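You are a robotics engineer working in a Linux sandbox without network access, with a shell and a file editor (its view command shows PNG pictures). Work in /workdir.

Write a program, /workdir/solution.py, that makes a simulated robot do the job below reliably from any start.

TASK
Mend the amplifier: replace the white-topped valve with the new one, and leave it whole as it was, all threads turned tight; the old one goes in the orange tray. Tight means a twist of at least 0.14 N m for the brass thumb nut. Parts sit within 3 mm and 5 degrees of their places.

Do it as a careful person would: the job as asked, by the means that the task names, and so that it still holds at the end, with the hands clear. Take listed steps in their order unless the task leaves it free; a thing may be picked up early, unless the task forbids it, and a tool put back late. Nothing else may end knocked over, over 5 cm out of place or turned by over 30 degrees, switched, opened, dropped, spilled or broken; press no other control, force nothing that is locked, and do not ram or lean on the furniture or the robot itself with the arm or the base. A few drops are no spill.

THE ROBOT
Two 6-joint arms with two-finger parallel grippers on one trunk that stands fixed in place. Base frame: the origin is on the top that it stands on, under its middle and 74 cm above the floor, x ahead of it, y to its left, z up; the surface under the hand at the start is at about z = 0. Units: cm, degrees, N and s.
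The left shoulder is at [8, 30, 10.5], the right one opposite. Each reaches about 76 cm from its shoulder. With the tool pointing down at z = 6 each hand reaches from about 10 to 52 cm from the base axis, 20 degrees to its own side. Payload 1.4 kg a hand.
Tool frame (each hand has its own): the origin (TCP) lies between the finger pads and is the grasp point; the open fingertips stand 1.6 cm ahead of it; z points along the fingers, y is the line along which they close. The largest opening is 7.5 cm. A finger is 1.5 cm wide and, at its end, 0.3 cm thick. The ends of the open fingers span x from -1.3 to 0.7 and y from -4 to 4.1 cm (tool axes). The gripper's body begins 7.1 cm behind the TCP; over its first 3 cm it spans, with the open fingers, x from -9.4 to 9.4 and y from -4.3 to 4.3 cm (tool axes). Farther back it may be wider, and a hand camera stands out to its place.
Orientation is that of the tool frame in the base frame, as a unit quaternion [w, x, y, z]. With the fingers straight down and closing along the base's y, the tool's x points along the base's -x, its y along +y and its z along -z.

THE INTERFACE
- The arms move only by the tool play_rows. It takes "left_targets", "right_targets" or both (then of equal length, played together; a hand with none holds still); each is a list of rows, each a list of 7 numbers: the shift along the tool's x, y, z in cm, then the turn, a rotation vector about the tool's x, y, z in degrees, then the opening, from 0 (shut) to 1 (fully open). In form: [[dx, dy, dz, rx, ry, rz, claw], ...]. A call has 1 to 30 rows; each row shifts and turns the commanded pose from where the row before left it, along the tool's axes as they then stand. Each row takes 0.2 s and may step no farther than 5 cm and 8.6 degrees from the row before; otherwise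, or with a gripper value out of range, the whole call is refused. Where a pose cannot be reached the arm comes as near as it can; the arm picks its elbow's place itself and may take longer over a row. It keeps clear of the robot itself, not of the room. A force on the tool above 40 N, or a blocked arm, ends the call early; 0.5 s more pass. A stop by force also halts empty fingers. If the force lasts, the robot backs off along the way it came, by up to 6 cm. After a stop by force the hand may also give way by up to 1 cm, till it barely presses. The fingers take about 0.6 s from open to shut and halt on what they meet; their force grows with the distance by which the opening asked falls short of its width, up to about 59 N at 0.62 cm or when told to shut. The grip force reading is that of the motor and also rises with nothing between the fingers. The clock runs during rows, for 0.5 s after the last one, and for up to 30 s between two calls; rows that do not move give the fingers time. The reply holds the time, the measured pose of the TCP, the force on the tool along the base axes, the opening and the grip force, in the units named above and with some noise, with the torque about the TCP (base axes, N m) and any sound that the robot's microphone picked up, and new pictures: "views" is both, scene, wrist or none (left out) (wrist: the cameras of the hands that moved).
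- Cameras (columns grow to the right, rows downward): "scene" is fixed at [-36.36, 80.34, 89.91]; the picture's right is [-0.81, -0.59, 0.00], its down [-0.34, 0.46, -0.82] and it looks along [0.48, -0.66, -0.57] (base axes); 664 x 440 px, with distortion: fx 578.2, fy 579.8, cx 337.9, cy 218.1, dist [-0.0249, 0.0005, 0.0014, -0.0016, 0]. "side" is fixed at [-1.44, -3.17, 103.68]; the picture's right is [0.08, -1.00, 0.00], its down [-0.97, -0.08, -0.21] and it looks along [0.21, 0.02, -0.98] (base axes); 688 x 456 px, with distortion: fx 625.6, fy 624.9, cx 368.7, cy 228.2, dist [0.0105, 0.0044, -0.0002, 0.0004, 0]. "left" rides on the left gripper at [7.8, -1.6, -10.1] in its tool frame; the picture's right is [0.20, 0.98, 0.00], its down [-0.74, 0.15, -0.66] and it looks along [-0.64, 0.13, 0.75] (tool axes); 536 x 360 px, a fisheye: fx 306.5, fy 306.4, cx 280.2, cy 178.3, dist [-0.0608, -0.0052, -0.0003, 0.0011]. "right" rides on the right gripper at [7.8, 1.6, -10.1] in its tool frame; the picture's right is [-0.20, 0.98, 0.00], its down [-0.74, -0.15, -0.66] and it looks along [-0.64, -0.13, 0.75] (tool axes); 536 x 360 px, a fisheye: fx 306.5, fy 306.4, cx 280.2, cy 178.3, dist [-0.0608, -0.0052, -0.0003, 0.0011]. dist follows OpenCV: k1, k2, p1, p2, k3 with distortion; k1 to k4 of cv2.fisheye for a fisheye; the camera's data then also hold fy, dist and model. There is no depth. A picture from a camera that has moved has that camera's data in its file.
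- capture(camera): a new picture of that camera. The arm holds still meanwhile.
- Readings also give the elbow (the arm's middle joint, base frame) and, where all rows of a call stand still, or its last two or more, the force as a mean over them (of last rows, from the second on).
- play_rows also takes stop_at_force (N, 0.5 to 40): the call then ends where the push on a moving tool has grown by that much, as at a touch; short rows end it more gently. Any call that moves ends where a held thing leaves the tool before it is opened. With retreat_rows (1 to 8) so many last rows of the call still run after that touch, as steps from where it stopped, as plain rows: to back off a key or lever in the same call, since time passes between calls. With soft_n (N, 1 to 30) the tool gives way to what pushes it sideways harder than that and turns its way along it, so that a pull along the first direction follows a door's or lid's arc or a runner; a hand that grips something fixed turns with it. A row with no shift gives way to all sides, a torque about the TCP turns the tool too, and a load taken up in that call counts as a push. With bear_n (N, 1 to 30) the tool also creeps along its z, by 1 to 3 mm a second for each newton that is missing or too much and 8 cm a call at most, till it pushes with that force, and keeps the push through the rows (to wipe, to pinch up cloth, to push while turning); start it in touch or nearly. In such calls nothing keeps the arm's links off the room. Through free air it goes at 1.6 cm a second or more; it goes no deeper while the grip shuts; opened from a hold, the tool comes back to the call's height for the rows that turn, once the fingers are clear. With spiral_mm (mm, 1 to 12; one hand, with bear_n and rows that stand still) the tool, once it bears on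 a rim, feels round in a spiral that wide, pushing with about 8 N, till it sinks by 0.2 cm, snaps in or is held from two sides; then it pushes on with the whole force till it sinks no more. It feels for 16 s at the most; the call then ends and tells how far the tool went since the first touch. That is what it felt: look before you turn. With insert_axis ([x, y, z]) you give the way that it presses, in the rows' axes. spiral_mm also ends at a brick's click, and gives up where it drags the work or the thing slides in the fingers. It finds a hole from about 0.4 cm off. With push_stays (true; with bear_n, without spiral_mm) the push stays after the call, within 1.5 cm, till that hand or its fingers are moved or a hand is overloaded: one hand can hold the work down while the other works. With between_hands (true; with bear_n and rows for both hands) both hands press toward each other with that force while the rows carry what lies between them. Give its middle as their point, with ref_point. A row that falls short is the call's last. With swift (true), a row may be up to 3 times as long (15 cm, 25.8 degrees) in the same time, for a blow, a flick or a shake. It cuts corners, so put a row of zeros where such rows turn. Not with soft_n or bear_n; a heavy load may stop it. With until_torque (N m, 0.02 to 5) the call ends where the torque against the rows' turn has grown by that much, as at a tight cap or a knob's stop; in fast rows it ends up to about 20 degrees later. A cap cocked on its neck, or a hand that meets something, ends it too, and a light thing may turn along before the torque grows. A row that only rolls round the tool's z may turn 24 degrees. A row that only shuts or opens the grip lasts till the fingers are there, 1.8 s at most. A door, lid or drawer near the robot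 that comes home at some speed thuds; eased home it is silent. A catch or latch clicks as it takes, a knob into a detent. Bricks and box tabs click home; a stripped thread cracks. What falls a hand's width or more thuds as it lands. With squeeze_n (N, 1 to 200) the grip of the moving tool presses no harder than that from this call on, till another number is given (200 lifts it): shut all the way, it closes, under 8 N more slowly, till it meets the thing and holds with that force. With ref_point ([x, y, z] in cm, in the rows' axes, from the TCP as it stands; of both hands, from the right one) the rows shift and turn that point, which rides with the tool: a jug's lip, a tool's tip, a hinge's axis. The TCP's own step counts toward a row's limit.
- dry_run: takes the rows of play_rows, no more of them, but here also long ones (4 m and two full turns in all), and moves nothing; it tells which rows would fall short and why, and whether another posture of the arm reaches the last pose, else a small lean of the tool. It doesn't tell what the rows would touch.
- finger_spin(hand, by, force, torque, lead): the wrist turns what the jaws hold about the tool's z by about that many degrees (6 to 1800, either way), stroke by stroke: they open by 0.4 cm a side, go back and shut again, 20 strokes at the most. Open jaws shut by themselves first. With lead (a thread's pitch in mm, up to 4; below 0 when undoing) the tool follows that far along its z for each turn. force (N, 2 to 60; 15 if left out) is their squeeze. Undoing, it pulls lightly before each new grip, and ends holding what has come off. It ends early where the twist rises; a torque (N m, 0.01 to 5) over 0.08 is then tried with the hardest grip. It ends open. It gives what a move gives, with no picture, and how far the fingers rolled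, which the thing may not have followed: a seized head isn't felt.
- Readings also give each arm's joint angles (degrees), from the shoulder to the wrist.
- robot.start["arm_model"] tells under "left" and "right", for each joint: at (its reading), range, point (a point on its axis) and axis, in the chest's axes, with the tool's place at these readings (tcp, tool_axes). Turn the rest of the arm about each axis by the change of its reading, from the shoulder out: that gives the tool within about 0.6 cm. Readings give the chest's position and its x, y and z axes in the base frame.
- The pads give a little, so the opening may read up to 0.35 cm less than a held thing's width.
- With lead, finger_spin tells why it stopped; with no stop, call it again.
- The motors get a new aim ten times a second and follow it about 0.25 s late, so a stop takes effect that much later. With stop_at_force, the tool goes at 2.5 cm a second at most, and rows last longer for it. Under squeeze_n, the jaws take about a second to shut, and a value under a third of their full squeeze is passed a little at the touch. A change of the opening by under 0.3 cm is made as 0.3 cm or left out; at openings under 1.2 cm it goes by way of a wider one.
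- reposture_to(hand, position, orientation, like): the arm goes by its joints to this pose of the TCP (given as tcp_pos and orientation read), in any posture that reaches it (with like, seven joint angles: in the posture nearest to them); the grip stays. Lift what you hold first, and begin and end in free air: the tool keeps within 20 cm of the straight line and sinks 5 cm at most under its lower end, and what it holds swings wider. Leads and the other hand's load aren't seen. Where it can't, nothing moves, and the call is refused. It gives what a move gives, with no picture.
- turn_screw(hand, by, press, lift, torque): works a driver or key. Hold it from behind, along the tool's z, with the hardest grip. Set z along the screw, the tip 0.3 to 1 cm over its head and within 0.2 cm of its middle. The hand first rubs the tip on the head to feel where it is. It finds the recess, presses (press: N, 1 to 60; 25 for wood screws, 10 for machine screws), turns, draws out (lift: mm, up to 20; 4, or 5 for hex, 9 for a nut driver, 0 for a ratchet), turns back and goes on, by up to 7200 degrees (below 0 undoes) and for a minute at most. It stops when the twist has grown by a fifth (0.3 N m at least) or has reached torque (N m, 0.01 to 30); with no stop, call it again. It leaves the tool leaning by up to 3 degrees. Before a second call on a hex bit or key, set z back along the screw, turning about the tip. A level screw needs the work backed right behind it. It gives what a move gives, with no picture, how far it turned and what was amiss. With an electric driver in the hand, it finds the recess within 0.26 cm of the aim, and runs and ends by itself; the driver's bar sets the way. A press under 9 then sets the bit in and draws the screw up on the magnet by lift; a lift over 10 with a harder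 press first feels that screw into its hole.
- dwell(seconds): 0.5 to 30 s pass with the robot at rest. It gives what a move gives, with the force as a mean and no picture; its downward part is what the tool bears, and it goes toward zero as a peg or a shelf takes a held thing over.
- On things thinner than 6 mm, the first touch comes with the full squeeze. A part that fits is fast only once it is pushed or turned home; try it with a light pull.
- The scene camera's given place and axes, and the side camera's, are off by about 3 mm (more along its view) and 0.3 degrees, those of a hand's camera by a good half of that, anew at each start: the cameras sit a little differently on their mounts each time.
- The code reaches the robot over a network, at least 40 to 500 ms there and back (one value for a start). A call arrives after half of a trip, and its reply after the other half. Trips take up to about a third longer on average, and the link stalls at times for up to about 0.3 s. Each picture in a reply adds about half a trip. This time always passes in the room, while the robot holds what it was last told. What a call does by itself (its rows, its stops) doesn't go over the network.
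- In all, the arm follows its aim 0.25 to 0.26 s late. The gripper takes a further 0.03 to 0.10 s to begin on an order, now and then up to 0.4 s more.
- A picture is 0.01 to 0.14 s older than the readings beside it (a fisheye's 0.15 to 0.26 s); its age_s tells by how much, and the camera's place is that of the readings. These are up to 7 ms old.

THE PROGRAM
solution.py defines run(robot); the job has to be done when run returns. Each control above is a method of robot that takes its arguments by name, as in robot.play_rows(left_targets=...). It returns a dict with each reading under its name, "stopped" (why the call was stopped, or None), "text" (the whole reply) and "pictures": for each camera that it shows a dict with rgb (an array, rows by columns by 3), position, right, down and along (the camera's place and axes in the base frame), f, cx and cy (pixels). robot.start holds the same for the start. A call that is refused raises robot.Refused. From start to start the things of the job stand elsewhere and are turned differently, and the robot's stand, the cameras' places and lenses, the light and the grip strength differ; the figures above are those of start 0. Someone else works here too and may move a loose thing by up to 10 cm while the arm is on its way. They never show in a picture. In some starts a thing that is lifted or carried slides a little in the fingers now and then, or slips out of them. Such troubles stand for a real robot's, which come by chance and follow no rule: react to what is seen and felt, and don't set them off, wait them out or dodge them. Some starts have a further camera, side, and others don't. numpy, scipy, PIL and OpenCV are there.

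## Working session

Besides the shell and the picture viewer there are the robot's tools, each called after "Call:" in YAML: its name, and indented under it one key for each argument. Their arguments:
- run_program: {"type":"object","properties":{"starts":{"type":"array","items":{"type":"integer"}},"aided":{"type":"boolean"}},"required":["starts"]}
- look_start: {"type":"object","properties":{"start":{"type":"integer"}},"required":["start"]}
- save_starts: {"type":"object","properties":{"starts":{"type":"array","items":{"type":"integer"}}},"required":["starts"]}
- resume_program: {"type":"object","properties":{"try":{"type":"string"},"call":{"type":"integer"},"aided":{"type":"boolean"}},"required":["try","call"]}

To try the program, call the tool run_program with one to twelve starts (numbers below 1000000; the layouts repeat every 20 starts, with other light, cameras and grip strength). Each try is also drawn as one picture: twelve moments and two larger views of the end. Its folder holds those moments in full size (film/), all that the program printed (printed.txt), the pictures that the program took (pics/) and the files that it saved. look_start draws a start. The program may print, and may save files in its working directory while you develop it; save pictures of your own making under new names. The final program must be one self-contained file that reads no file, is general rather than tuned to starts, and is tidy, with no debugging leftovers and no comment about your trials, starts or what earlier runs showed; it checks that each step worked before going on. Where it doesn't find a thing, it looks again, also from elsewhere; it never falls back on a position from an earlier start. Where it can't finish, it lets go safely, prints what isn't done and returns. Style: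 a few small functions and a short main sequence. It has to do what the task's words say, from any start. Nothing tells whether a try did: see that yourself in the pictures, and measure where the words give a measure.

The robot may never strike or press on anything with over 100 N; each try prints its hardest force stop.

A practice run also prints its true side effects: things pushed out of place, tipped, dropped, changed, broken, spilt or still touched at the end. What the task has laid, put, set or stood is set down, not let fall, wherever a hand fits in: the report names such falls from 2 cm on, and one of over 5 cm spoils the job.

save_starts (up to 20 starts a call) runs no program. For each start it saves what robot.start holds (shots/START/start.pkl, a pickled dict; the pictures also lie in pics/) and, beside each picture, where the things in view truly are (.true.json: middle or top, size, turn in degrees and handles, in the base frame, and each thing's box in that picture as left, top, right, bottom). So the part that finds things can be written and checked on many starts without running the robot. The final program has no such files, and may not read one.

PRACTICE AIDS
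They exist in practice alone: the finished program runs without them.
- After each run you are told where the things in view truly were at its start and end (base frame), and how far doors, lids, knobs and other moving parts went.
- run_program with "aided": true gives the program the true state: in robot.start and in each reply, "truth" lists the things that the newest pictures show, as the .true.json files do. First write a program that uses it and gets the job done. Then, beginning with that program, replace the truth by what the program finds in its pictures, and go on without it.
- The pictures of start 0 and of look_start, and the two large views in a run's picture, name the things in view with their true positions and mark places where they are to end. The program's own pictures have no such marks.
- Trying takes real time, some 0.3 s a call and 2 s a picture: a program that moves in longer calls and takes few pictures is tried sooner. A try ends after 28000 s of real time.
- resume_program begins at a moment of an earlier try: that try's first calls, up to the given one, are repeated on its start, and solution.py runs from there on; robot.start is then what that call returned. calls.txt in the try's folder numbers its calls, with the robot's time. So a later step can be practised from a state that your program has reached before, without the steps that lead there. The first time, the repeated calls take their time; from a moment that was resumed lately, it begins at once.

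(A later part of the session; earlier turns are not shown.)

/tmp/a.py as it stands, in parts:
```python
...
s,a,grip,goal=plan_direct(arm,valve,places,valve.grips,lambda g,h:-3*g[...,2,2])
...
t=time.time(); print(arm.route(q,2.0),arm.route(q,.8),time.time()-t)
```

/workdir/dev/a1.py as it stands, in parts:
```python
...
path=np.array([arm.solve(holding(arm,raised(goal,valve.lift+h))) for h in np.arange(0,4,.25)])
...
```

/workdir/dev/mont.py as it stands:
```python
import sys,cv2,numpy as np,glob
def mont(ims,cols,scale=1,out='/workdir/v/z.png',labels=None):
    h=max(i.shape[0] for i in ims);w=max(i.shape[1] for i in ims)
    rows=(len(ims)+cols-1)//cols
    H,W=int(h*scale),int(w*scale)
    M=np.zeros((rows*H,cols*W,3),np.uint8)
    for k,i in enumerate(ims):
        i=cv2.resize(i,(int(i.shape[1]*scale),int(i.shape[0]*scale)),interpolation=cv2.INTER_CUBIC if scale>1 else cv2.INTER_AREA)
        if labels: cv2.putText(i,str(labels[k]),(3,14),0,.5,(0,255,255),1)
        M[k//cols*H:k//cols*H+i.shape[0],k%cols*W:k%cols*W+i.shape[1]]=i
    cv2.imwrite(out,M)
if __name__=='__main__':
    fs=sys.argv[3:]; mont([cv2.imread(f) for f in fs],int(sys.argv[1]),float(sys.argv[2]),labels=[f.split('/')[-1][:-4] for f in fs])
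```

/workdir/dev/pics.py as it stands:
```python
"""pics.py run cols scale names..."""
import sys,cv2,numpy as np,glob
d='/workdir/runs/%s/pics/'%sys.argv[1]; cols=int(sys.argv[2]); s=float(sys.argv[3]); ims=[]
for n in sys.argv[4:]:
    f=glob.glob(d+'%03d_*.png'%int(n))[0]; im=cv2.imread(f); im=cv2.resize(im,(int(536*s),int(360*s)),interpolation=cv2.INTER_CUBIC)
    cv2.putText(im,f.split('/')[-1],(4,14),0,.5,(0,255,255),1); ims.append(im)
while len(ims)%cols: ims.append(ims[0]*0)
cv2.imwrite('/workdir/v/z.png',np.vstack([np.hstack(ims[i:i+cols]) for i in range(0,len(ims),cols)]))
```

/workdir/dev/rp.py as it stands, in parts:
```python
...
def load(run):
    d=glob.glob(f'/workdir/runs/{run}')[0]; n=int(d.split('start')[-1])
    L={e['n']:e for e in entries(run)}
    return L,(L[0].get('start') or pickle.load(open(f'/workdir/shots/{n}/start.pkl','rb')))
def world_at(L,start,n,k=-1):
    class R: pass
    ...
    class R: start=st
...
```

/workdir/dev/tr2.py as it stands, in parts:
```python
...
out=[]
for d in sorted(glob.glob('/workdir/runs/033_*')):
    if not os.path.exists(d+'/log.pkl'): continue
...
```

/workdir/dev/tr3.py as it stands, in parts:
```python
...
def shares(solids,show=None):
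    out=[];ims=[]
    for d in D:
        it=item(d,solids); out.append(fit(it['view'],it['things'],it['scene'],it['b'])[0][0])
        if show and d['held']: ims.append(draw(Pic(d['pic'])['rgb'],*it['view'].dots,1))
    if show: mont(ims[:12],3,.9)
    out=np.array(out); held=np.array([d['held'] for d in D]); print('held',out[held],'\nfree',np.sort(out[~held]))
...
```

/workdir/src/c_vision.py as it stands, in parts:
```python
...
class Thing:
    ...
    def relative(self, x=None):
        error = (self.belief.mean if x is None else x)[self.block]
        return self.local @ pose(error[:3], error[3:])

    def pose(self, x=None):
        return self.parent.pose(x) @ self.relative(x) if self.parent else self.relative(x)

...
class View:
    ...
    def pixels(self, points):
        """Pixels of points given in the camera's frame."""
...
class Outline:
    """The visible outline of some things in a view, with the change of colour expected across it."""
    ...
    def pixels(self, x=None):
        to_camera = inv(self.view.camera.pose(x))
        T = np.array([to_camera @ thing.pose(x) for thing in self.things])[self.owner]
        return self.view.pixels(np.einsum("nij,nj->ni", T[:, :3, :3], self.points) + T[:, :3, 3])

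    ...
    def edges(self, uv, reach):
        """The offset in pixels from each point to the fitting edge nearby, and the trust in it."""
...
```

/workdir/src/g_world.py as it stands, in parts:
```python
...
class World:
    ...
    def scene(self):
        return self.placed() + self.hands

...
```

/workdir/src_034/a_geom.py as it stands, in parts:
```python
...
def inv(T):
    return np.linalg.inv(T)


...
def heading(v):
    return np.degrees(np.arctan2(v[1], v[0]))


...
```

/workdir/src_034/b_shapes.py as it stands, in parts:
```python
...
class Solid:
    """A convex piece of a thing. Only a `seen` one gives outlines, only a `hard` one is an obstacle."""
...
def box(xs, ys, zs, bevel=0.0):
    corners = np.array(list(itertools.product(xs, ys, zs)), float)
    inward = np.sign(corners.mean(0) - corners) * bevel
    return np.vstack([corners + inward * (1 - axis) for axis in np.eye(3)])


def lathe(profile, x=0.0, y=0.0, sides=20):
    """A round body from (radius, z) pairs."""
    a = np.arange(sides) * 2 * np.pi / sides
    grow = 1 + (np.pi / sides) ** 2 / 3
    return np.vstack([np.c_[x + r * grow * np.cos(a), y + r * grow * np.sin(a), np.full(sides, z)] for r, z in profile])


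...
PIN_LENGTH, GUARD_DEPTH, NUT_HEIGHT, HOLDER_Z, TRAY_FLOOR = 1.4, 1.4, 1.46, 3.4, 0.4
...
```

View /workdir/v/z.png

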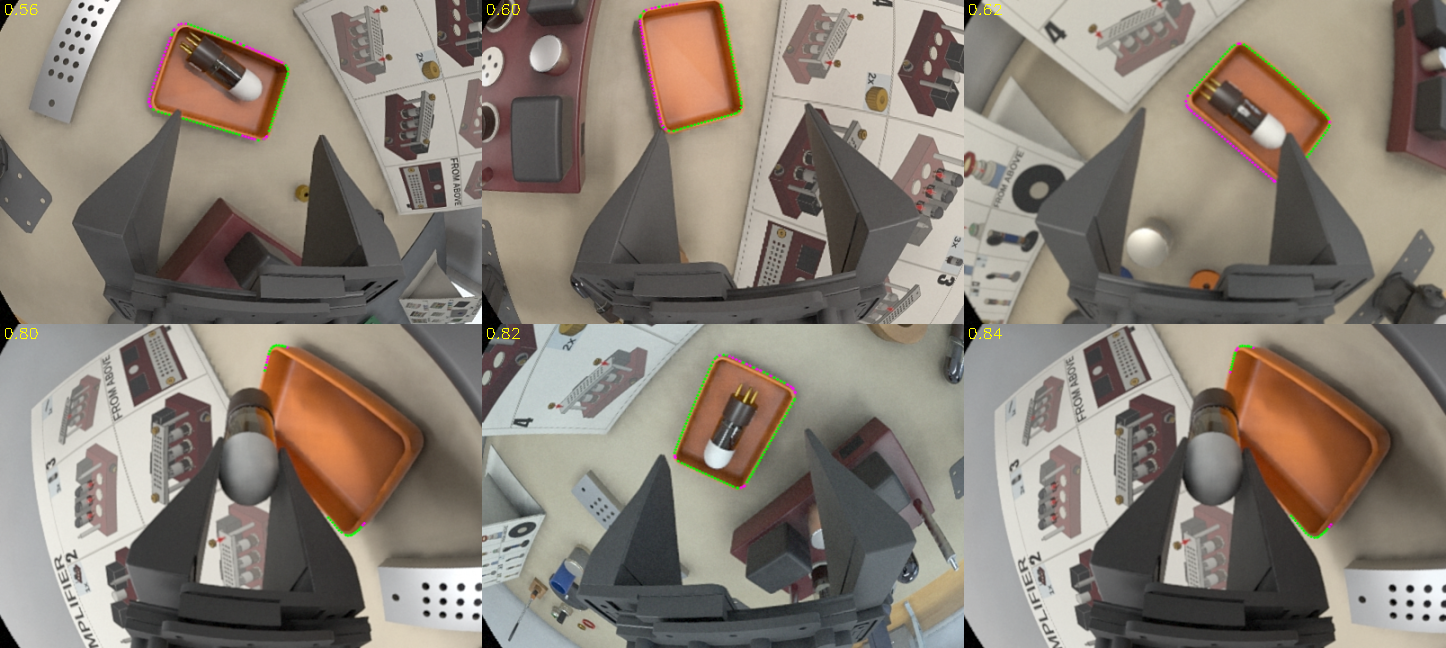

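```bash
cd /workdir; awk '/===== put_guard_on 0/{f=1} /===== put_nut_on/{f=0} f' runs/033_start7/log.txt | grep -v -E "carve|viewpoint" | cut -c1-190 | head -120
```

```text
===== put_guard_on 0 t 973.0 call 454
  #457 look sc ampli 0.86/73 valve 0.00/0 valve 0.96/25 valve 0.29/21
  #457 look sc ampli 0.86/73 valve 0.00/0 valve 0.96/25
  #458 look si ampli 0.89/106 valve 0.75/8 valve 0.62/8 valve 0.71/7
  #461 look ri ampli 0.85/234 valve 0.00/0 valve 1.00/5 valve 0.00/0
candidates guard [(0.84, 25.0, -23.5, 340), (0.84, 26.0, -23.0, 160), (0.62, 54.5, -22.0, 280), (0.62, 58.0, 27.0, 350)]
recognise guard [0.88 0.53 0.82 0.82 0.82 0.82 0.82 0.82 0.77 0.77 0.77 0.77 0.77 0.77] [ 25.07 -23.66   1.4 ] lean 0
recognise guard [0.86 0.6  0.8  0.8  0.81 0.8  0.8  0.8  0.75 0.75 0.75 0.75 0.75 0.75] [ 25.05 -23.69   1.4 ] lean 0
recognise guard [0.87 0.59 0.81 0.81 0.81 0.81 0.81 0.81 0.74 0.74 0.74 0.74 0.74 0.74] [ 25.09 -23.66   1.4 ] lean 0
  #470 look ri guard 0.91/306
direct guard -2.16 right [0.45 0.   0.36] tilt 15 [22.71 -3.67 14.8 ] lean 0
  #472 look ri ampli 0.29/134 valve 0.00/0 valve 0.00/0 valve 0.00/0 guard 0.79/476
  #472 look ri valve 0.00/0 valve 0.00/0 valve 0.00/0 guard 0.79/474
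  #472 look ri ampli 0.56/138 valve 0.00/0 valve 0.00/0 valve 0.00/0 guard 0.79/474
  #476 look ri ampli 0.40/92 valve 0.00/0 valve 0.00/0 valve 0.00/0 guard 0.81/627
  #476 look ri valve 0.00/0 valve 0.00/0 valve 0.00/0 guard 0.81/627
  #476 look ri ampli 0.43/93 valve 0.00/0 valve 0.00/0 valve 0.00/0 guard 0.81/627
  #481 look ri ampli 0.43/155 valve 0.00/0 valve 0.00/0 valve 0.00/0 guard 0.76/635
  #481 look ri ampli 0.42/156 valve 0.00/0 valve 0.00/0 valve 0.00/0 guard 0.76/635
direct guard -0.35 right [0.41 0.02 0.22] tilt 15 [22.71 -3.67 14.8 ] lean 0
  #484 look ri ampli 0.95/78 valve 0.00/0 valve 0.00/0 valve 0.00/0 guard 0.76/628
  #484 look ri ampli 0.95/78 valve 0.00/0 valve 0.00/0 valve 0.00/0 guard 0.76/629
  #491 look ri ampli 0.95/84 valve 0.00/0 valve 0.00/0 valve 0.00/0 guard 0.77/626
  #491 look ri ampli 0.95/84 valve 0.00/0 valve 0.00/0 valve 0.00/0 guard 0.77/625
   misfit [ 0.05 -0.   -0.04] [-0.09  0.    0.16] [-3.5 -2.4 -3.3]
  #493 look ri ampli 0.87/90 valve 0.00/0 valve 0.00/0 valve 0.00/0 guard 0.80/630
  #493 look ri ampli 0.86/90 valve 0.00/0 valve 0.00/0 valve 0.00/0 guard 0.81/631
   misfit [-0.02  0.02  0.92] [ 0.12 -2.4   0.07] [2.7 3.3 4.8]
 lowered guard 0 1.33
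  #499 look ri ampli 0.93/84 valve 0.00/0 valve 0.00/0 valve 0.00/0 guard 0.76/634
  #499 look ri ampli 0.93/84 valve 0.00/0 valve 0.00/0 valve 0.00/0 guard 0.76/635
   misfit [ 0.02 -0.04 -0.07] [ 0.08 -0.33  0.06] [ 1.5  2.2 -2.5]
  #501 look ri ampli 0.96/79 valve 0.00/0 valve 0.00/0 valve 0.00/0 guard 0.77/637
  #501 look ri ampli 0.96/79 valve 0.00/0 valve 0.00/0 valve 0.00/0 guard 0.79/638
   misfit [0.01 0.   1.41] [ 0.48  0.34 -0.04] [1.1 3.8 7. ]
 lowered guard 1 1.47
  #506 look ri ampli 0.94/82 valve 0.00/0 valve 0.00/0 valve 0.00/0 guard 0.73/637
  #506 look ri ampli 0.94/82 valve 0.00/0 valve 0.00/0 valve 0.00/0 guard 0.77/639
   misfit [0.05 0.03 0.08] [0.11 0.22 0.02] [-0.2 -0.2 -1.5]
  #508 look ri ampli 0.73/86 valve 0.00/0 valve 0.00/0 valve 0.00/0 guard 0.71/641
  #508 look ri ampli 0.75/85 valve 0.00/0 valve 0.00/0 valve 0.00/0 guard 0.79/643
   misfit [ 0.11 -0.12  0.93] [-0.07 -1.96  0.04] [2.2 3.  4.9]
 lowered guard 2 1.26
  #511 look ri ampli 0.96/80 valve 0.00/0 valve 0.00/0 valve 0.00/0 guard 0.76/647
  #511 look ri ampli 0.97/79 valve 0.00/0 valve 0.00/0 valve 0.00/0 guard 0.79/648
   misfit [-0.05 -0.07 -0.03] [-0.46 -0.39 -0.08] [1.3 3.5 1.8]
  #516 look ri ampli 0.91/80 valve 0.00/0 valve 0.00/0 valve 0.00/0 guard 0.77/647
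  #516 look ri ampli 0.91/80 valve 0.00/0 valve 0.00/0 valve 0.00/0 guard 0.78/648
   misfit [ 0.03 -0.04 -0.03] [-0.45  0.    0.03] [-4.8 -5.1 -6.7]
  #518 look ri ampli 0.83/83 valve 0.00/0 valve 0.00/0 valve 0.00/0 guard 0.77/644
  #518 look ri ampli 0.82/83 valve 0.00/0 valve 0.00/0 valve 0.00/0 guard 0.80/647
   misfit [0.11 0.06 1.05] [ 0.04 -1.41  0.03] [2.7 4.  5.5]
 lowered guard 3 1.29
  #522 look ri ampli 0.93/75 valve 0.00/0 valve 0.00/0 valve 0.00/0 guard 0.78/652
  #522 look ri ampli 0.93/75 valve 0.00/0 valve 0.00/0 valve 0.00/0 guard 0.79/653
   misfit [-0.04 -0.01 -0.  ] [-0.06 -0.07  0.13] [2.4 3.6 1.1]
  #524 look ri ampli 0.86/76 valve 0.00/0 valve 0.00/0 valve 0.00/0 guard 0.77/654
  #524 look ri ampli 0.87/76 valve 0.00/0 valve 0.00/0 valve 0.00/0 guard 0.78/655
   misfit [-0.06 -0.08  1.28] [ 0.28 -0.34  0.  ] [1.4 2.  7. ]
 lowered guard 4 1.34
  #528 look ri ampli 0.96/71 valve 0.00/0 valve 0.00/0 valve 0.00/0 guard 0.77/655
  #528 look ri ampli 0.96/71 valve 0.00/0 valve 0.00/0 valve 0.00/0 guard 0.78/655
   misfit [-0.03  0.03 -0.04] [ 0.12 -0.33 -0.2 ] [4.  2.4 1.2]
  #530 look ri ampli 0.91/74 valve 0.00/0 valve 0.00/0 valve 0.00/0 guard 0.79/658
  #530 look ri ampli 0.89/74 valve 0.00/0 valve 0.00/0 valve 0.00/0 guard 0.80/660
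   misfit [ 0.11 -0.06  1.21] [ 0.38 -0.79 -0.05] [2.2 3.6 5.7]
 lowered guard 5 1.35
  #538 look ri ampli 0.76/71 valve 0.00/0 valve 0.00/0 valve 0.00/0 guard 0.79/661
  #538 look ri ampli 0.76/71 valve 0.00/0 valve 0.00/0 valve 0.00/0 guard 0.79/663
   misfit [ 0.07  0.01 -0.03] [-0.05 -0.29 -0.05] [4.9 3.  2.6]
  #540 look ri ampli 0.93/70 valve 0.00/0 valve 0.00/0 valve 0.00/0 guard 0.80/660
  #540 look ri ampli 0.93/69 valve 0.00/0 valve 0.00/0 valve 0.00/0 guard 0.81/659
   misfit [0.07 0.15 1.17] [ 0.35 -1.05  0.04] [3.1 3.7 6.4]
 lowered guard 6 1.34
  #544 look ri ampli 0.91/67 valve 0.00/0 valve 0.00/0 valve 0.00/0 guard 0.77/666
  #544 look ri ampli 0.91/67 valve 0.00/0 valve 0.00/0 valve 0.00/0 guard 0.76/667
   misfit [ 0.06  0.   -0.02] [ 0.11 -0.18 -0.05] [ 0.4 -1.2 -0.7]
  #546 look ri ampli 1.00/69 valve 0.00/0 valve 0.00/0 valve 0.00/0 guard 0.79/681
  #546 look ri ampli 1.00/69 valve 0.00/0 valve 0.00/0 valve 0.00/0 guard 0.79/681
   misfit [-0.03 -0.31  1.38] [0.23 0.23 0.13] [3.1 2.9 6.6]
 lowered guard 7 1.42
  #550 look ri ampli 1.00/65 valve 0.00/0 valve 0.00/0 valve 0.00/0 guard 0.78/679
  #550 look ri ampli 1.00/65 valve 0.00/0 valve 0.00/0 valve 0.00/0 guard 0.79/682
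   misfit [-0.04 -0.11 -0.02] [-0.11  0.04  0.17] [-1.8 -0.8 -1. ]
  #552 look ri ampli 1.00/61 valve 0.00/0 valve 0.00/0 valve 0.00/0 guard 0.78/682
  #552 look ri ampli 1.00/61 valve 0.00/0 valve 0.00/0 valve 0.00/0 guard 0.78/683
   misfit [-0.01  0.01 -0.01] [-0.14 -0.05 -0.11] [-1.1  1.   1.4]
  #554 look ri ampli 0.91/65 valve 0.00/0 valve 0.00/0 valve 0.00/0 guard 0.80/687
  #554 look ri ampli 0.91/65 valve 0.00/0 valve 0.00/0 valve 0.00/0 guard 0.80/687
   misfit [ 0.21 -0.    1.22] [ 0.42 -0.78 -0.01] [4.4 3.1 7.6]
 lowered guard 8 1.35
direct guard 12.77 right [0.51 0.02 0.07] tilt 29 [ 31.41 -24.15   1.4 ] lean 0
  #558 look ri ampli 0.69/101 valve 0.00/0 valve 0.00/0 valve 0.00/0 guard 0.78/693
  #558 look ri ampli 0.69/101 valve 0.00/0 valve 0.00/0 valve 0.00/0 guard 0.78/694
recognise guard [0.78] [ 31.6  -24.25   1.4 ] lean 0
  #564 look ri guard 0.80/506
MISHAP the guard does not go in [('put_guard_on', 1882), ('lower_onto', 1674)]
===== put_guard_on 1 t 1157.0 call 564
candidates amplifier [(0.55, 25.5, -4.5, 260), (0.43, 21.0, -8.0, 300), (0.42, 34.0, -6.0, 80), (0.41, 23.0, -16.5, 260)]
recognise amplifier [0.82 0.81 0.8  0.23] [22.73 -3.74 -0.  ] lean 0
  #571 look sc ampli 0.84/161
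  #572 look sc ampli 0.89/172 valve 0.73/30 valve 0.85/26 valve 0.67/27
  #573 look si ampli 0.88/115 valve 0.83/12 valve 0.50/8 valve 0.78/9
  #575 look ri ampli 0.72/89 valve 0.00/0 valve 0.00/0 valve 0.00/0
candidates guard [(0.89, 29.0, -25.5, 20), (0.89, 29.0, -25.0, 200), (0.62, 54.5, -22.0, 280), (0.59, 55.5, -23.0, 90)]
recognise guard [ 0.95  0.78  0.88  0.89  0.89  0.89  0.89  0.89 -0.55  0.75  0.75  0.75  0.75  0.75] [ 28.78 -25.3    1.4 ] lean 0
recognise guard [ 0.88  0.75  0.82  0.82  0.82  0.82  0.82  0.82 -0.62  0.74  0.74  0.74  0.74  0.74] [ 28.95 -25.38   1.4 ] lean 0
recognise guard [ 0.91  0.71  0.85  0.85  0.85  0.85  0.85  0.85 -0.67  0.74  0.74  0.74  0.74  0.74] [ 28.95 -25.4    1.4 ] lean 0
  #583 look ri guard 1.00/324
direct guard -2.15 right [0.45 0.   0.36] tilt 15 [22.72 -3.75 14.8 ] lean 0
  #585 look ri ampli 0.62/100 valve 0.00/0 valve 0.00/0 valve 0.00/0 guard 0.98/478
  #588 look ri ampli 0.38/52 valve 0.00/0 valve 0.00/0 valve 0.00/0 guard 0.97/619
  #588 look ri valve 0.00/0 valve 0.00/0 valve 0.00/0 guard 0.97/620
  #593 look ri ampli 0.66/110 valve 0.00/0 valve 0.00/0 valve 0.00/0 guard 0.90/629
direct guard -0.33 right [0.44 0.01 0.38] tilt 15 [22.72 -3.75 14.8 ] lean 0
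  #596 look ri ampli 0.94/77 valve 0.00/0 valve 0.00/0 valve 0.00/0 guard 0.88/620
  #601 look ri ampli 0.95/84 valve 0.00/0 valve 0.00/0 valve 0.00/0 guard 0.91/618
   misfit [-0.01 -0.02 -0.01] [ 0.18 -0.06  0.09] [ 1.5  2.2 -0.7]
  #603 look ri ampli 0.92/91 valve 0.00/0 valve 0.00/0 valve 0.00/0 guard 0.91/615
   misfit [ 0.02 -0.04  0.53] [ 0.04  0.04 -0.05] [3.1 4.  3.7]
```

```bash
cd /workdir; cat runs/035_start157/printed.txt; grep -v -E "s (play_rows|capture)$" runs/035_start157/calls.txt | head -20; for s in 149 154 159 151 150; do echo $s; cat runs/035_start$s/printed.txt; done
```

```text
Mishap at 'put guard on': the guard is not where it was.
The new valve is in, the guard is on, both nuts are tight and the old valve lies in the tray.
441 765.5 s reposture_to
452 779.9 s reposture_to
851 1425.0 s reposture_to
149
Mishap at 'put guard on': the guard does not go in.
The new valve is in, the guard is on, both nuts are tight and the old valve lies in the tray.
154
Mishap at 'put guard on': the left arm is held up.
Mishap at 'put guard on': the guard does not go in.
The new valve is in, the guard is on, both nuts are tight and the old valve lies in the tray.
159
Mishap at 'plug in': the left arm was stopped on its way.
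Mishap at 'put nut on': the right arm was stopped on its way.
The new valve is in, the guard is on, both nuts are tight and the old valve lies in the tray.
151
Mishap at 'take off': the thumb nut slipped out of the fingers.
Mishap at 'take off': the thumb nut slipped out of the fingers.
Mishap at 'take off': the left arm was stopped on its way.
The new valve is in, the guard is on, both nuts are tight and the old valve lies in the tray.
150
Mishap at 'take off': the thumb nut slipped out of the fingers.
Mishap at 'put guard on': the guard slipped out of the fingers.
The new valve is in, the guard is on, both nuts are tight and the old valve lies in the tray.
```

```bash
cd /workdir; for s in 149 154 157; do echo $s; ls runs/035_start$s/pics | grep png | sed 's/.png//; s/_left/L/; s/_right/R/; s/_scene/s/; s/_side/d/' | awk '$1+0>400 && $1+0<760' | tr '\n' ' '; echo; done; sed -n 428,456p runs/035_start157/calls.txt | tr '\n' ';'
```

```text
149
405R 412R 418R 426R 433R 440R 446R 453R 459R 466R 469R 476R 477s 478d 481L 484L 489L 492L 499L 500s 501d 504R 505s 506d 508R 512R 522R 525R 527L 531L 539L 541L 542L 549L 550s 551d 554L 557R 559R 561R 564R 569R 572R 574L 577L 584L 586L 593L 595L 597L 599L 601L 603L 607L 610L 611s 612d 614L 618L 624L 627L 629L 638L 645L 647L 655L 657L 660L 662L 664L 671L 673L 677L 679L 682L 684L 694L 696L 703L 705L 710L 712L 718L 726L 730s 731d 732s 733d 734s 735d 737L 739L 741L 743L 745L 750L 756L 759L 
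154
402R 407R 410R 412L 416L 423L 426L 431L 433L 435L 437L 439L 441L 443L 446L 449L 450s 451d 454L 458L 463L 465L 474L 481L 486L 488L 493L 499L 501L 505L 507L 511L 513L 518L 520L 522L 530L 533L 535L 543L 545L 555L 557L 562L 564L 569L 578s 579d 580s 581d 584L 589L 591L 594L 599L 602L 612L 614L 617L 624L 626L 631L 633L 638L 640L 650L 652L 656L 658L 664L 666L 669L 678L 680L 684L 686L 691L 697L 701s 702d 703s 704d 705s 706d 708L 710L 713R 716L 720L 723L 728L 731L 740L 743L 745L 747L 750L 751s 752d 755L 758L 
157
409L 410s 411d 414R 417R 420R 423R 427R 433R 435R 437L 441L 451L 455L 458L 467L 471L 473L 475L 477L 479L 481L 483L 487L 491L 492s 493d 495L 499s 500d 502s 503d 504s 505d 508R 510R 513R 515R 519L 523L 527L 530L 535L 537L 539L 542L 543s 544d 547L 550L 555L 557L 566L 569L 571L 572L 575L 577L 580L 586L 593L 599L 605L 612L 619L 625L 632L 639L 646L 652L 658L 664L 678L 690L 702L 717L 723s 724d 727R 731R 735R 738R 744R 747R 749R 750R 753R 756R 759R 
428 753.1 s capture;429 755.9 s play_rows;430 756.1 s capture;431 757.9 s play_rows;432 758.0 s capture;433 759.7 s play_rows;434 759.8 s capture;435 761.2 s play_rows;436 761.3 s capture;437 762.8 s play_rows;438 762.9 s capture;439 764.4 s play_rows;440 764.5 s capture;441 765.5 s reposture_to;442 766.7 s play_rows;443 768.0 s play_rows;444 768.1 s capture;445 770.2 s play_rows;446 772.0 s play_rows;447 772.1 s capture;448 772.4 s capture;449 772.6 s capture;450 778.0 s play_rows;451 778.1 s capture;452 779.9 s reposture_to;453 781.5 s play_rows;454 785.5 s play_rows;455 785.6 s capture;456 785.8 s capture;
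```

```bash
cd /workdir; python3 dev/pics.py 035_start157 4 0.65 471 479 481 483 487 491 495 508; cp v/z.png v/a.png; python3 dev/pics.py 035_start149 4 0.65 614 624 629 645 647 712 743 759;  cp v/z.png v/b.png; python3 dev/pics.py 035_start154 4 0.65 454 463 474 488 569 602 614 740; cp v/z.png v/c.png; python3 -c "
import cv2,numpy as np
cv2.imwrite('v/z.png',np.vstack([cv2.imread('v/%s.png'%k) for k in 'abc']))"
```

```text
(no output)
```

View /workdir/v/z.png

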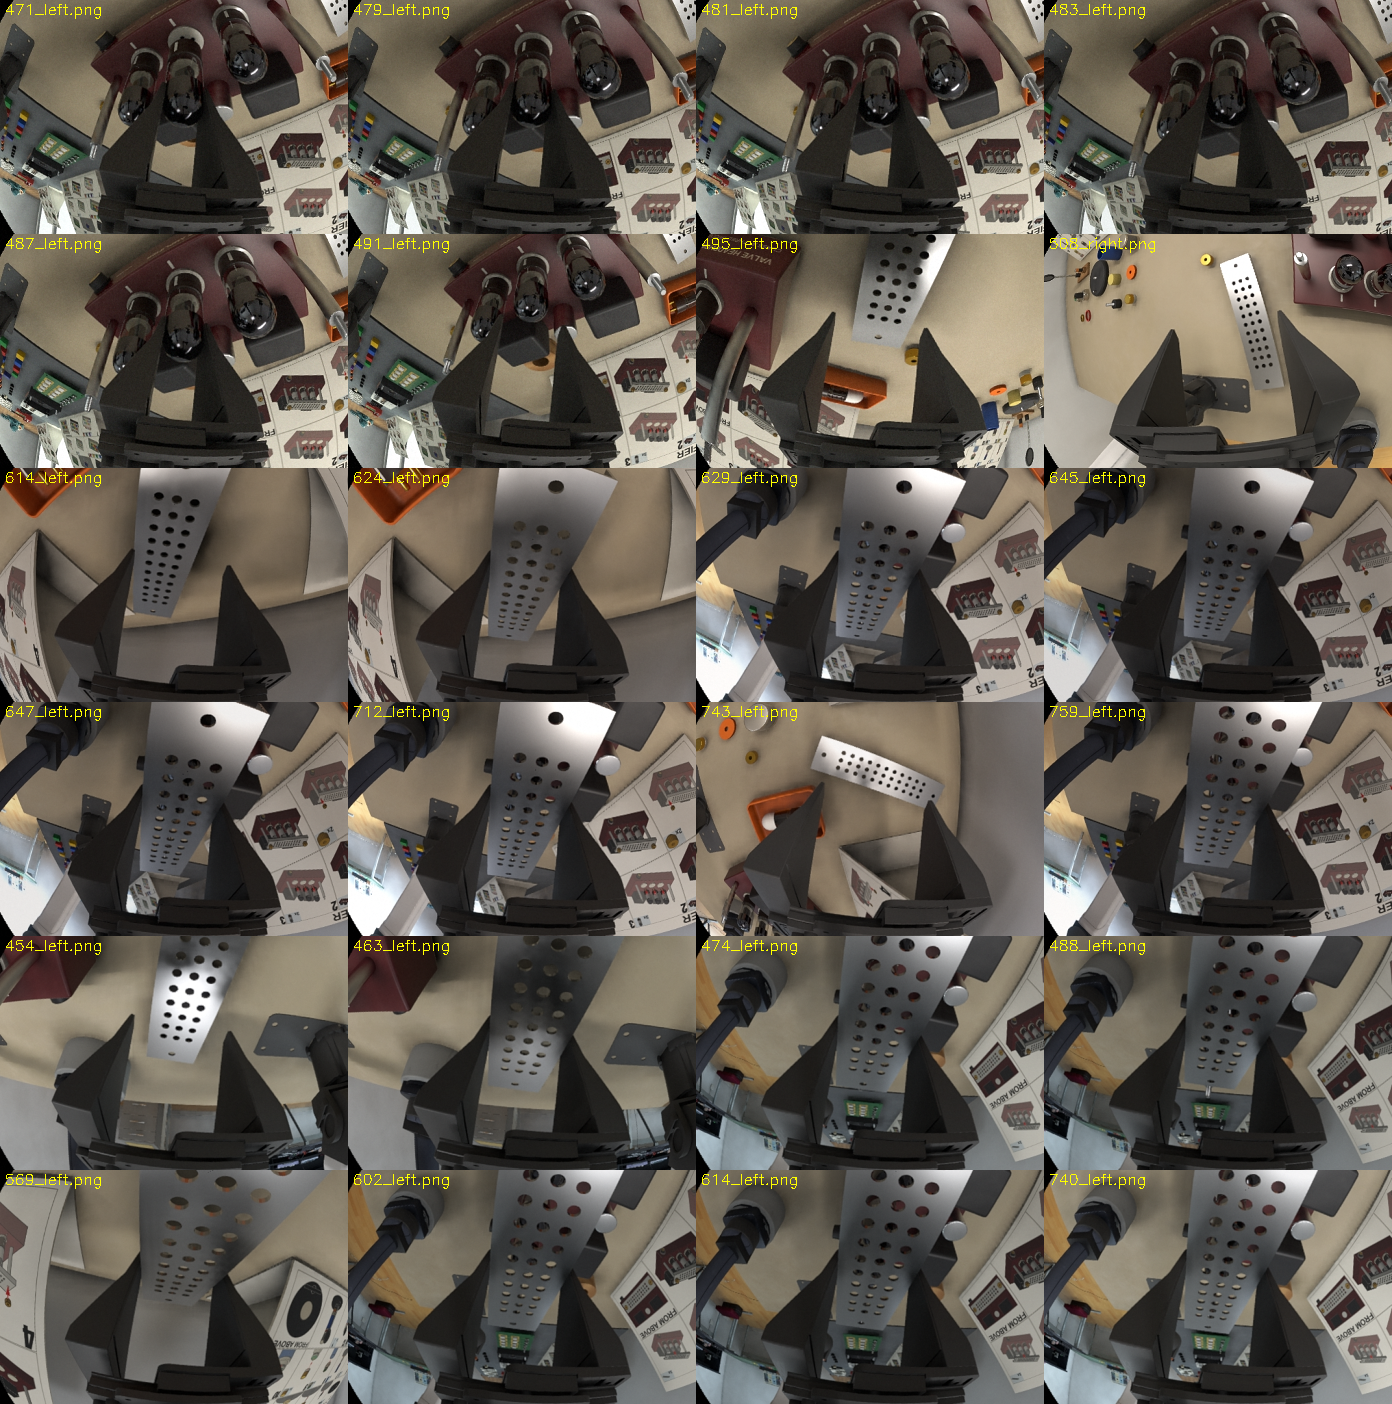

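```bash
cd /workdir; python3 dev/pics.py 035_start154 4 0.67 584 589 594 599 614 617 626 633 640 669 686 691 723 728 740 743 745 747 750 755
```

```text
(no output)
```

View /workdir/v/z.png

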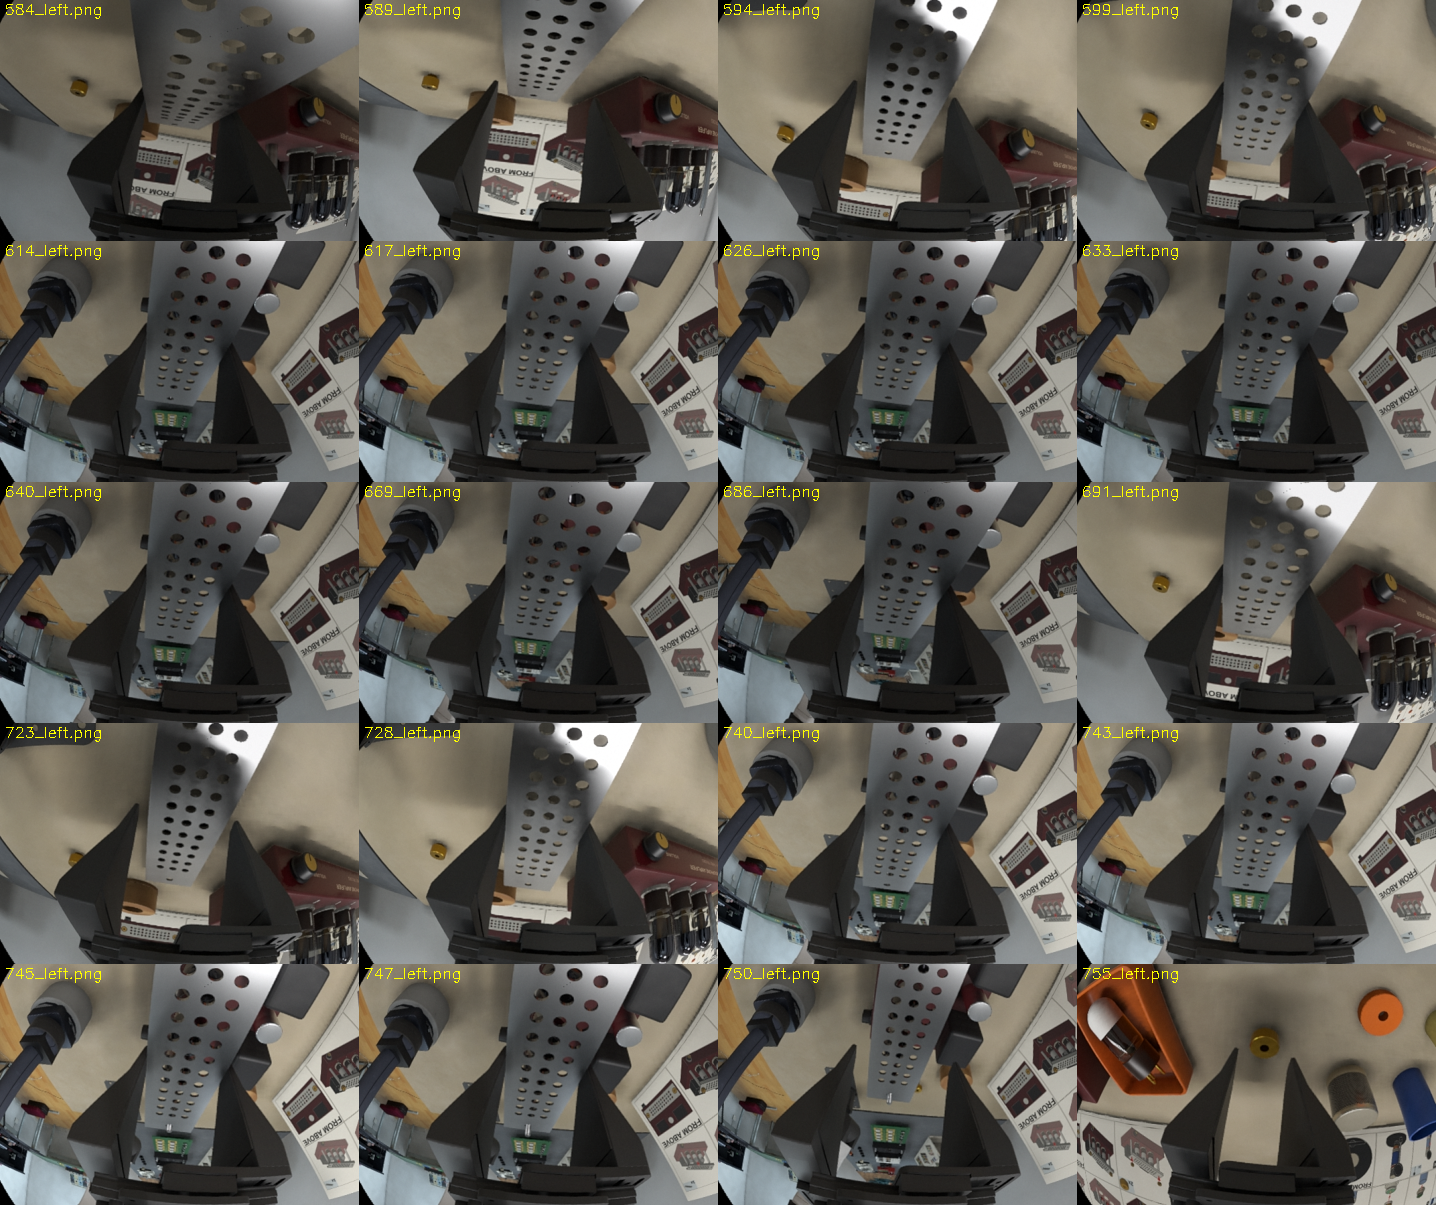

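```bash
cd /workdir
cd dev; cat > gd3.py <<'EOF'
from rp import *
import lib
lib.P=P=lambda *a:None
def shift_scores(w,view):
    g=w.guard; R=g.relative(); l=g.local; S=[]
    for k in range(-5,6):
        g.local=R@pose((k*1.4,0,0))@inv(R)@l
        o=Outline(view,[g],w.scene()); miss,trust=o.edges(o.pixels(),2)
        S.append(np.sum(2*((abs(miss)<1)&(trust>.2))-1))
    g.local=l; return np.array(S)
for d in sorted(glob.glob('/workdir/runs/033_*')):
    L,st=load(os.path.basename(d)); print(os.path.basename(d))
    for n,e in L.items():
        fs=[(k,f) for k,f in enumerate(e.get('fits',[])) if 3 in f['things'] and f['state']['things'][3][1] is None]
        if not fs: continue
        k,f=max(fs,key=lambda kf:kf[1]['res'][kf[1]['things'].index(3)][0]); sh,ln=f['res'][f['things'].index(3)]
        if sh<.5: continue
        w,arm,v=world_at(L,st,n,k); t=time.time(); S=shift_scores(w,v)
        print('  ',n,e['args']['camera'],'%.2f/%d'%(sh,ln),S-S[5],'%.1fs'%(time.time()-t),'<<<<' if S.max()>S[5] else '')
EOF
python3 gd3.py
```

```text
033_start0
   304 right 1.00/504 [-408 -335 -242 -171 -101    0  -89 -112 -135 -165 -218] 0.3s 
   493 right 0.99/482 [-383 -307 -214 -153 -102    0  -76 -103 -127 -166 -208] 0.2s 
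   497 right 0.99/627 [-512 -441 -338 -241 -153    0  -96 -111 -114 -162 -218] 0.3s 
033_start1
   349 right 0.99/513 [-401 -326 -227 -159 -115    0  -90 -113 -135 -162 -230] 0.3s 
   526 right 0.99/490 [-399 -318 -217 -152 -102    0  -84 -106 -110 -153 -197] 0.2s 
   529 right 0.96/641 [-495 -413 -315 -227 -139    0  -95 -123 -114 -168 -202] 0.3s 
033_start11
   398 right 0.99/492 [-383 -320 -218 -167 -101    0  -78 -103 -111 -156 -197] 0.3s 
   501 right 0.99/495 [-393 -329 -228 -169 -109    0  -83 -102 -118 -162 -206] 0.3s 
   504 right 0.98/643 [-508 -458 -349 -249 -150    0  -79 -101 -100 -141 -179] 0.3s 
033_start19
   396 right 0.98/496 [-387 -317 -225 -161 -106    0  -89 -103 -131 -162 -210] 0.3s 
   409 right 1.00/332 [-268 -224 -167 -149 -120    0 -124 -148 -188 -234 -280] 0.2s 
   426 right 0.89/373 [-260 -225 -168 -150 -125    0 -124 -154 -189 -248 -304] 0.2s 
   463 right 0.83/351 [-262 -220 -179 -144 -118    0 -110 -124 -146 -171 -208] 0.2s 
   555 right 0.84/338 [-227 -188 -147 -131 -111    0 -103 -128 -147 -186 -217] 0.2s 
   557 right 0.98/494 [-389 -314 -227 -163 -101    0  -85 -109 -122 -153 -205] 0.3s 
   560 right 0.98/616 [-485 -412 -322 -224 -148    0  -85 -111 -112 -154 -201] 0.3s 
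033_start2
   392 left 0.98/493 [-205 -147 -117 -102  -81    0 -100 -163 -226 -326 -388] 0.3s 
   409 right 0.94/341 [-261 -232 -165 -139 -120    0  -92 -129 -152 -190 -229] 0.2s 
   451 left 0.94/346 [-279 -232 -184 -152 -122    0 -133 -154 -186 -227 -283] 0.2s 
   524 right 0.99/341 [-171 -150 -118 -111  -89    0 -120 -147 -186 -229 -275] 0.2s 
   527 left 0.99/509 [-196 -155 -117 -100  -88    0 -132 -178 -269 -339 -405] 0.2s 
   530 left 0.99/621 [-202 -158 -120 -117  -94    0 -161 -264 -359 -426 -500] 0.3s 
033_start3
   403 right 0.99/491 [-376 -305 -210 -158  -98    0  -81 -111 -121 -167 -214] 0.3s 
   507 right 0.99/487 [-368 -296 -205 -152  -93    0  -78 -107 -119 -156 -207] 0.2s 
   510 right 0.98/625 [-479 -405 -293 -210 -136    0  -92 -111 -112 -160 -211] 0.3s 
033_start4
033_start5
   342 right 0.98/491 [-350 -282 -198 -136 -108    0  -86 -108 -127 -170 -215] 0.3s 
   460 right 0.98/475 [-369 -304 -202 -141 -101    0  -83 -112 -125 -168 -211] 0.3s 
   463 right 0.97/618 [-477 -400 -307 -215 -149    0 -102 -112 -127 -170 -220] 0.3s 
033_start6
   535 right 0.98/476 [-367 -295 -206 -148  -98    0  -81 -105 -125 -158 -208] 0.3s 
   553 right 0.91/391 [-296 -250 -207 -149 -120    0 -114 -137 -177 -223 -268] 0.2s 
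   686 right 0.99/514 [-397 -337 -243 -168 -118    0  -87 -113 -118 -165 -214] 0.3s 
   690 right 0.98/656 [-498 -434 -350 -251 -158    0  -93 -122 -121 -156 -210] 0.3s 
033_start7
   332 right 0.99/487 [-360 -296 -219 -153  -96    0  -84 -113 -128 -160 -221] 0.3s 
   350 right 0.86/404 [-259 -223 -184 -150 -125    0 -124 -148 -190 -224 -256] 0.2s 
   390 right 0.83/283 [-171 -145 -118  -87  -76    0  -73  -88  -99 -122 -148] 0.2s 
   470 right 0.91/306 [-175 -154 -129  -98  -96    0 -107 -123 -144 -181 -222] 0.2s 
   472 right 0.79/474 [-307 -224 -150  -72  -17    0   33  144   47   16  -18] 0.3s <<<<
   476 right 0.81/627 [-407 -339 -246 -147  -46    0   41  176   72   33    9] 0.3s <<<<
   564 right 0.80/506 [-331 -257 -163  -86  -23    0   31  150   57   22   11] 0.2s <<<<
   583 right 1.00/324 [-293 -243 -191 -158 -126    0 -124 -149 -167 -217 -259] 0.2s 
   585 right 0.98/478 [-373 -300 -207 -144 -107    0  -84 -104 -127 -164 -213] 0.2s 
   588 right 0.97/620 [-478 -408 -300 -204 -143    0  -95 -112 -118 -161 -213] 0.3s 
033_start8
   339 left 0.98/487 [-199 -160 -124 -107  -76    0 -102 -162 -215 -313 -391] 0.2s 
   388 right 0.97/353 [-282 -231 -186 -154 -130    0 -134 -172 -199 -238 -273] 0.2s 
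   477 left 0.97/488 [-191 -148 -111  -98  -76    0  -98 -155 -217 -296 -373] 0.2s 
   480 left 0.97/611 [-171 -147 -108 -111  -86    0 -150 -245 -315 -411 -467] 0.3s 
033_start9
```

```bash
cd /workdir/dev; cat > gd4.py <<'EOF'
from rp import *
L,st=load('033_start7')
for n,e in L.items():
    if 320<n<600 and e['reply'].get('pictures'):
        g=[t for t in e['reply'].get('truth',[]) if t['name']=='valve guard']
        fs=[f for f in e.get('fits',[])]
        s=''
        if fs:
            w,_,_=world_at(L,st,n); s='%s %.0f'%(w.guard.pose()[:3,3],heading(w.guard.pose()[:3,0])) if w.guard.local is not None else ''
        if g and (n<484 or n>555): print(n,e['args']['camera'],g[0]['centre'],g[0]['yaw'],'| belief',s)
EOF
python3 gd4.py | awk '{k=$3 $4 $5 $6; if(k!=p || $1>455) print; p=k}'
```

```text
324 right [23.0, -3.3, 17.5] -102.0 | belief [22.88 -3.6  18.23] -102
326 right [25.3, -23.2, 4.1] 163.0 | belief [ 25.17 -23.46   4.84] 162
332 right [25.3, -23.3, 0.7] 162.0 | belief [ 25.22 -23.58   1.4 ] 162
456 side [25.3, -23.3, 0.7] 162.0 | belief 
457 scene [25.3, -23.3, 0.7] 162.0 | belief 
458 side [25.3, -23.3, 0.7] 162.0 | belief 
461 right [25.3, -23.3, 0.7] 162.0 | belief 
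464 left [25.3, -23.3, 0.7] 162.0 | belief 
467 left [25.3, -23.3, 0.7] 162.0 | belief 
470 right [25.3, -23.3, 0.7] 162.0 | belief [ 25.17 -23.63   1.4 ] -18
472 right [22.7, -21.8, 0.7] 162.0 | belief [ 25.23 -22.91   1.4 ] 162
476 right [22.7, -21.8, 0.7] 162.0 | belief [ 25.24 -23.03   1.4 ] 162
481 right [22.7, -21.9, 3.8] 162.0 | belief [ 25.22 -23.1    4.54] 162
558 right [29.2, -24.9, 4.1] -157.0 | belief [ 31.54 -24.25   4.69] -157
564 right [29.2, -24.9, 0.7] -157.0 | belief [ 31.6  -24.25   1.4 ] -157
568 scene [29.2, -24.9, 0.7] -157.0 | belief 
569 side [29.2, -24.9, 0.7] -157.0 | belief 
570 scene [29.2, -24.9, 0.7] -157.0 | belief 
571 side [29.2, -24.9, 0.7] -157.0 | belief [ 31.6  -24.25   1.4 ] -157
572 scene [29.2, -24.9, 0.7] -157.0 | belief 
573 side [29.2, -24.9, 0.7] -157.0 | belief 
575 right [29.2, -24.9, 0.7] -157.0 | belief 
578 left [29.2, -24.9, 0.7] -157.0 | belief 
581 right [29.2, -24.9, 0.7] -157.0 | belief 
583 right [29.2, -24.9, 0.7] -157.0 | belief [ 28.97 -25.45   1.4 ] 23
585 right [29.2, -24.9, 0.7] -157.0 | belief [ 28.98 -25.3    1.4 ] -157
588 right [29.2, -24.9, 0.7] -157.0 | belief [ 28.99 -25.29   1.4 ] -157
593 right [29.2, -24.7, 4.0] -157.0 | belief [ 28.93 -25.22   4.65] -157
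596 right [22.9, -3.3, 17.2] -102.0 | belief [22.72 -3.7  17.91] -102
```

```bash
cd /workdir; cat > dev/tr5.py <<'EOF'
from tr3 import *
def new(a,r,h,r0):
    rim = np.vstack([lathe([(r0, 0), (r, h)], x, y, 16) for x in (-a, a) for y in (-a-2, a+2)])
    rim = np.vstack([rim, box((-3.8, 3.8), (-5.8, 5.8), (0, h))])
    walls = [rim[rim @ outward > 0.99] for s in (-1, 1) for outward in ((s / 3.8, 0, 0), (0, s / 5.8, 0))]
    return [Solid(points, "orange") for points in walls + [box((-3.8, 3.8), (-5.8, 5.8), (0, TRAY_FLOOR))]]
for kw in ((3.2,1.05,2.8,.9),(3.27,.95,2.8,.8),(3.27,.95,2.85,.8),(3.27,.95,2.8,.9),(3.3,.93,2.8,.83),(3.35,.88,2.8,.75)):
    print(kw); shares(new(*kw))
EOF
cd dev; python3 tr5.py
```

```text
(3.2, 1.05, 2.8, 0.9)
held [0.95 0.88 0.83 0.56 0.91 0.97 0.68 0.89 0.67 0.91 0.34 0.39 0.34] 
free [0.61 0.67 0.69 0.74 0.82 0.84 0.92 0.93 0.93 0.94 0.95 0.96 0.96 0.96 0.96 0.96 0.96 0.96 0.96 0.96 0.97 0.97 0.98 0.99]
(3.27, 0.95, 2.8, 0.8)
held [0.97 0.92 0.82 0.68 0.9  0.96 0.67 0.91 0.66 0.91 0.41 0.51 0.4 ] 
free [0.5  0.5  0.83 0.86 0.89 0.94 0.95 0.95 0.96 0.96 0.96 0.96 0.96 0.97 0.97 0.97 0.97 0.97 0.97 0.97 0.98 0.98 0.98 0.98]
(3.27, 0.95, 2.85, 0.8)
held [0.98 0.91 0.83 0.55 0.95 0.96 0.69 0.87 0.67 0.93 0.38 0.4  0.36] 
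free [0.58 0.66 0.81 0.84 0.89 0.91 0.96 0.96 0.97 0.97 0.97 0.97 0.97 0.97 0.97 0.98 0.98 0.98 0.98 0.99 0.99 0.99 0.99 0.99]
(3.27, 0.95, 2.8, 0.9)
held [0.99 0.92 0.59 0.7  0.91 0.98 0.43 0.95 0.65 0.97 0.33 0.38 0.3 ] 
free [0.58 0.62 0.71 0.74 0.74 0.88 0.94 0.96 0.96 0.96 0.96 0.96 0.96 0.97 0.97 0.97 0.97 0.98 0.98 0.98 0.99 0.99 0.99 1.  ]
(3.3, 0.93, 2.8, 0.83)
held [0.98 0.91 0.64 0.69 0.91 0.98 0.67 0.9  0.67 0.91 0.34 0.38 0.32] 
free [0.62 0.64 0.73 0.74 0.92 0.94 0.95 0.96 0.96 0.97 0.97 0.97 0.98 0.98 0.98 0.98 0.98 0.98 0.99 0.99 0.99 0.99 1.   1.  ]
(3.35, 0.88, 2.8, 0.75)
held [0.97 0.9  0.81 0.67 0.92 0.97 0.71 0.88 0.66 0.94 0.41 0.49 0.38] 
free [0.47 0.63 0.77 0.82 0.93 0.93 0.95 0.96 0.96 0.97 0.97 0.97 0.97 0.97 0.98 0.98 0.98 0.98 0.98 0.98 0.98 0.99 0.99 1.  ]
```

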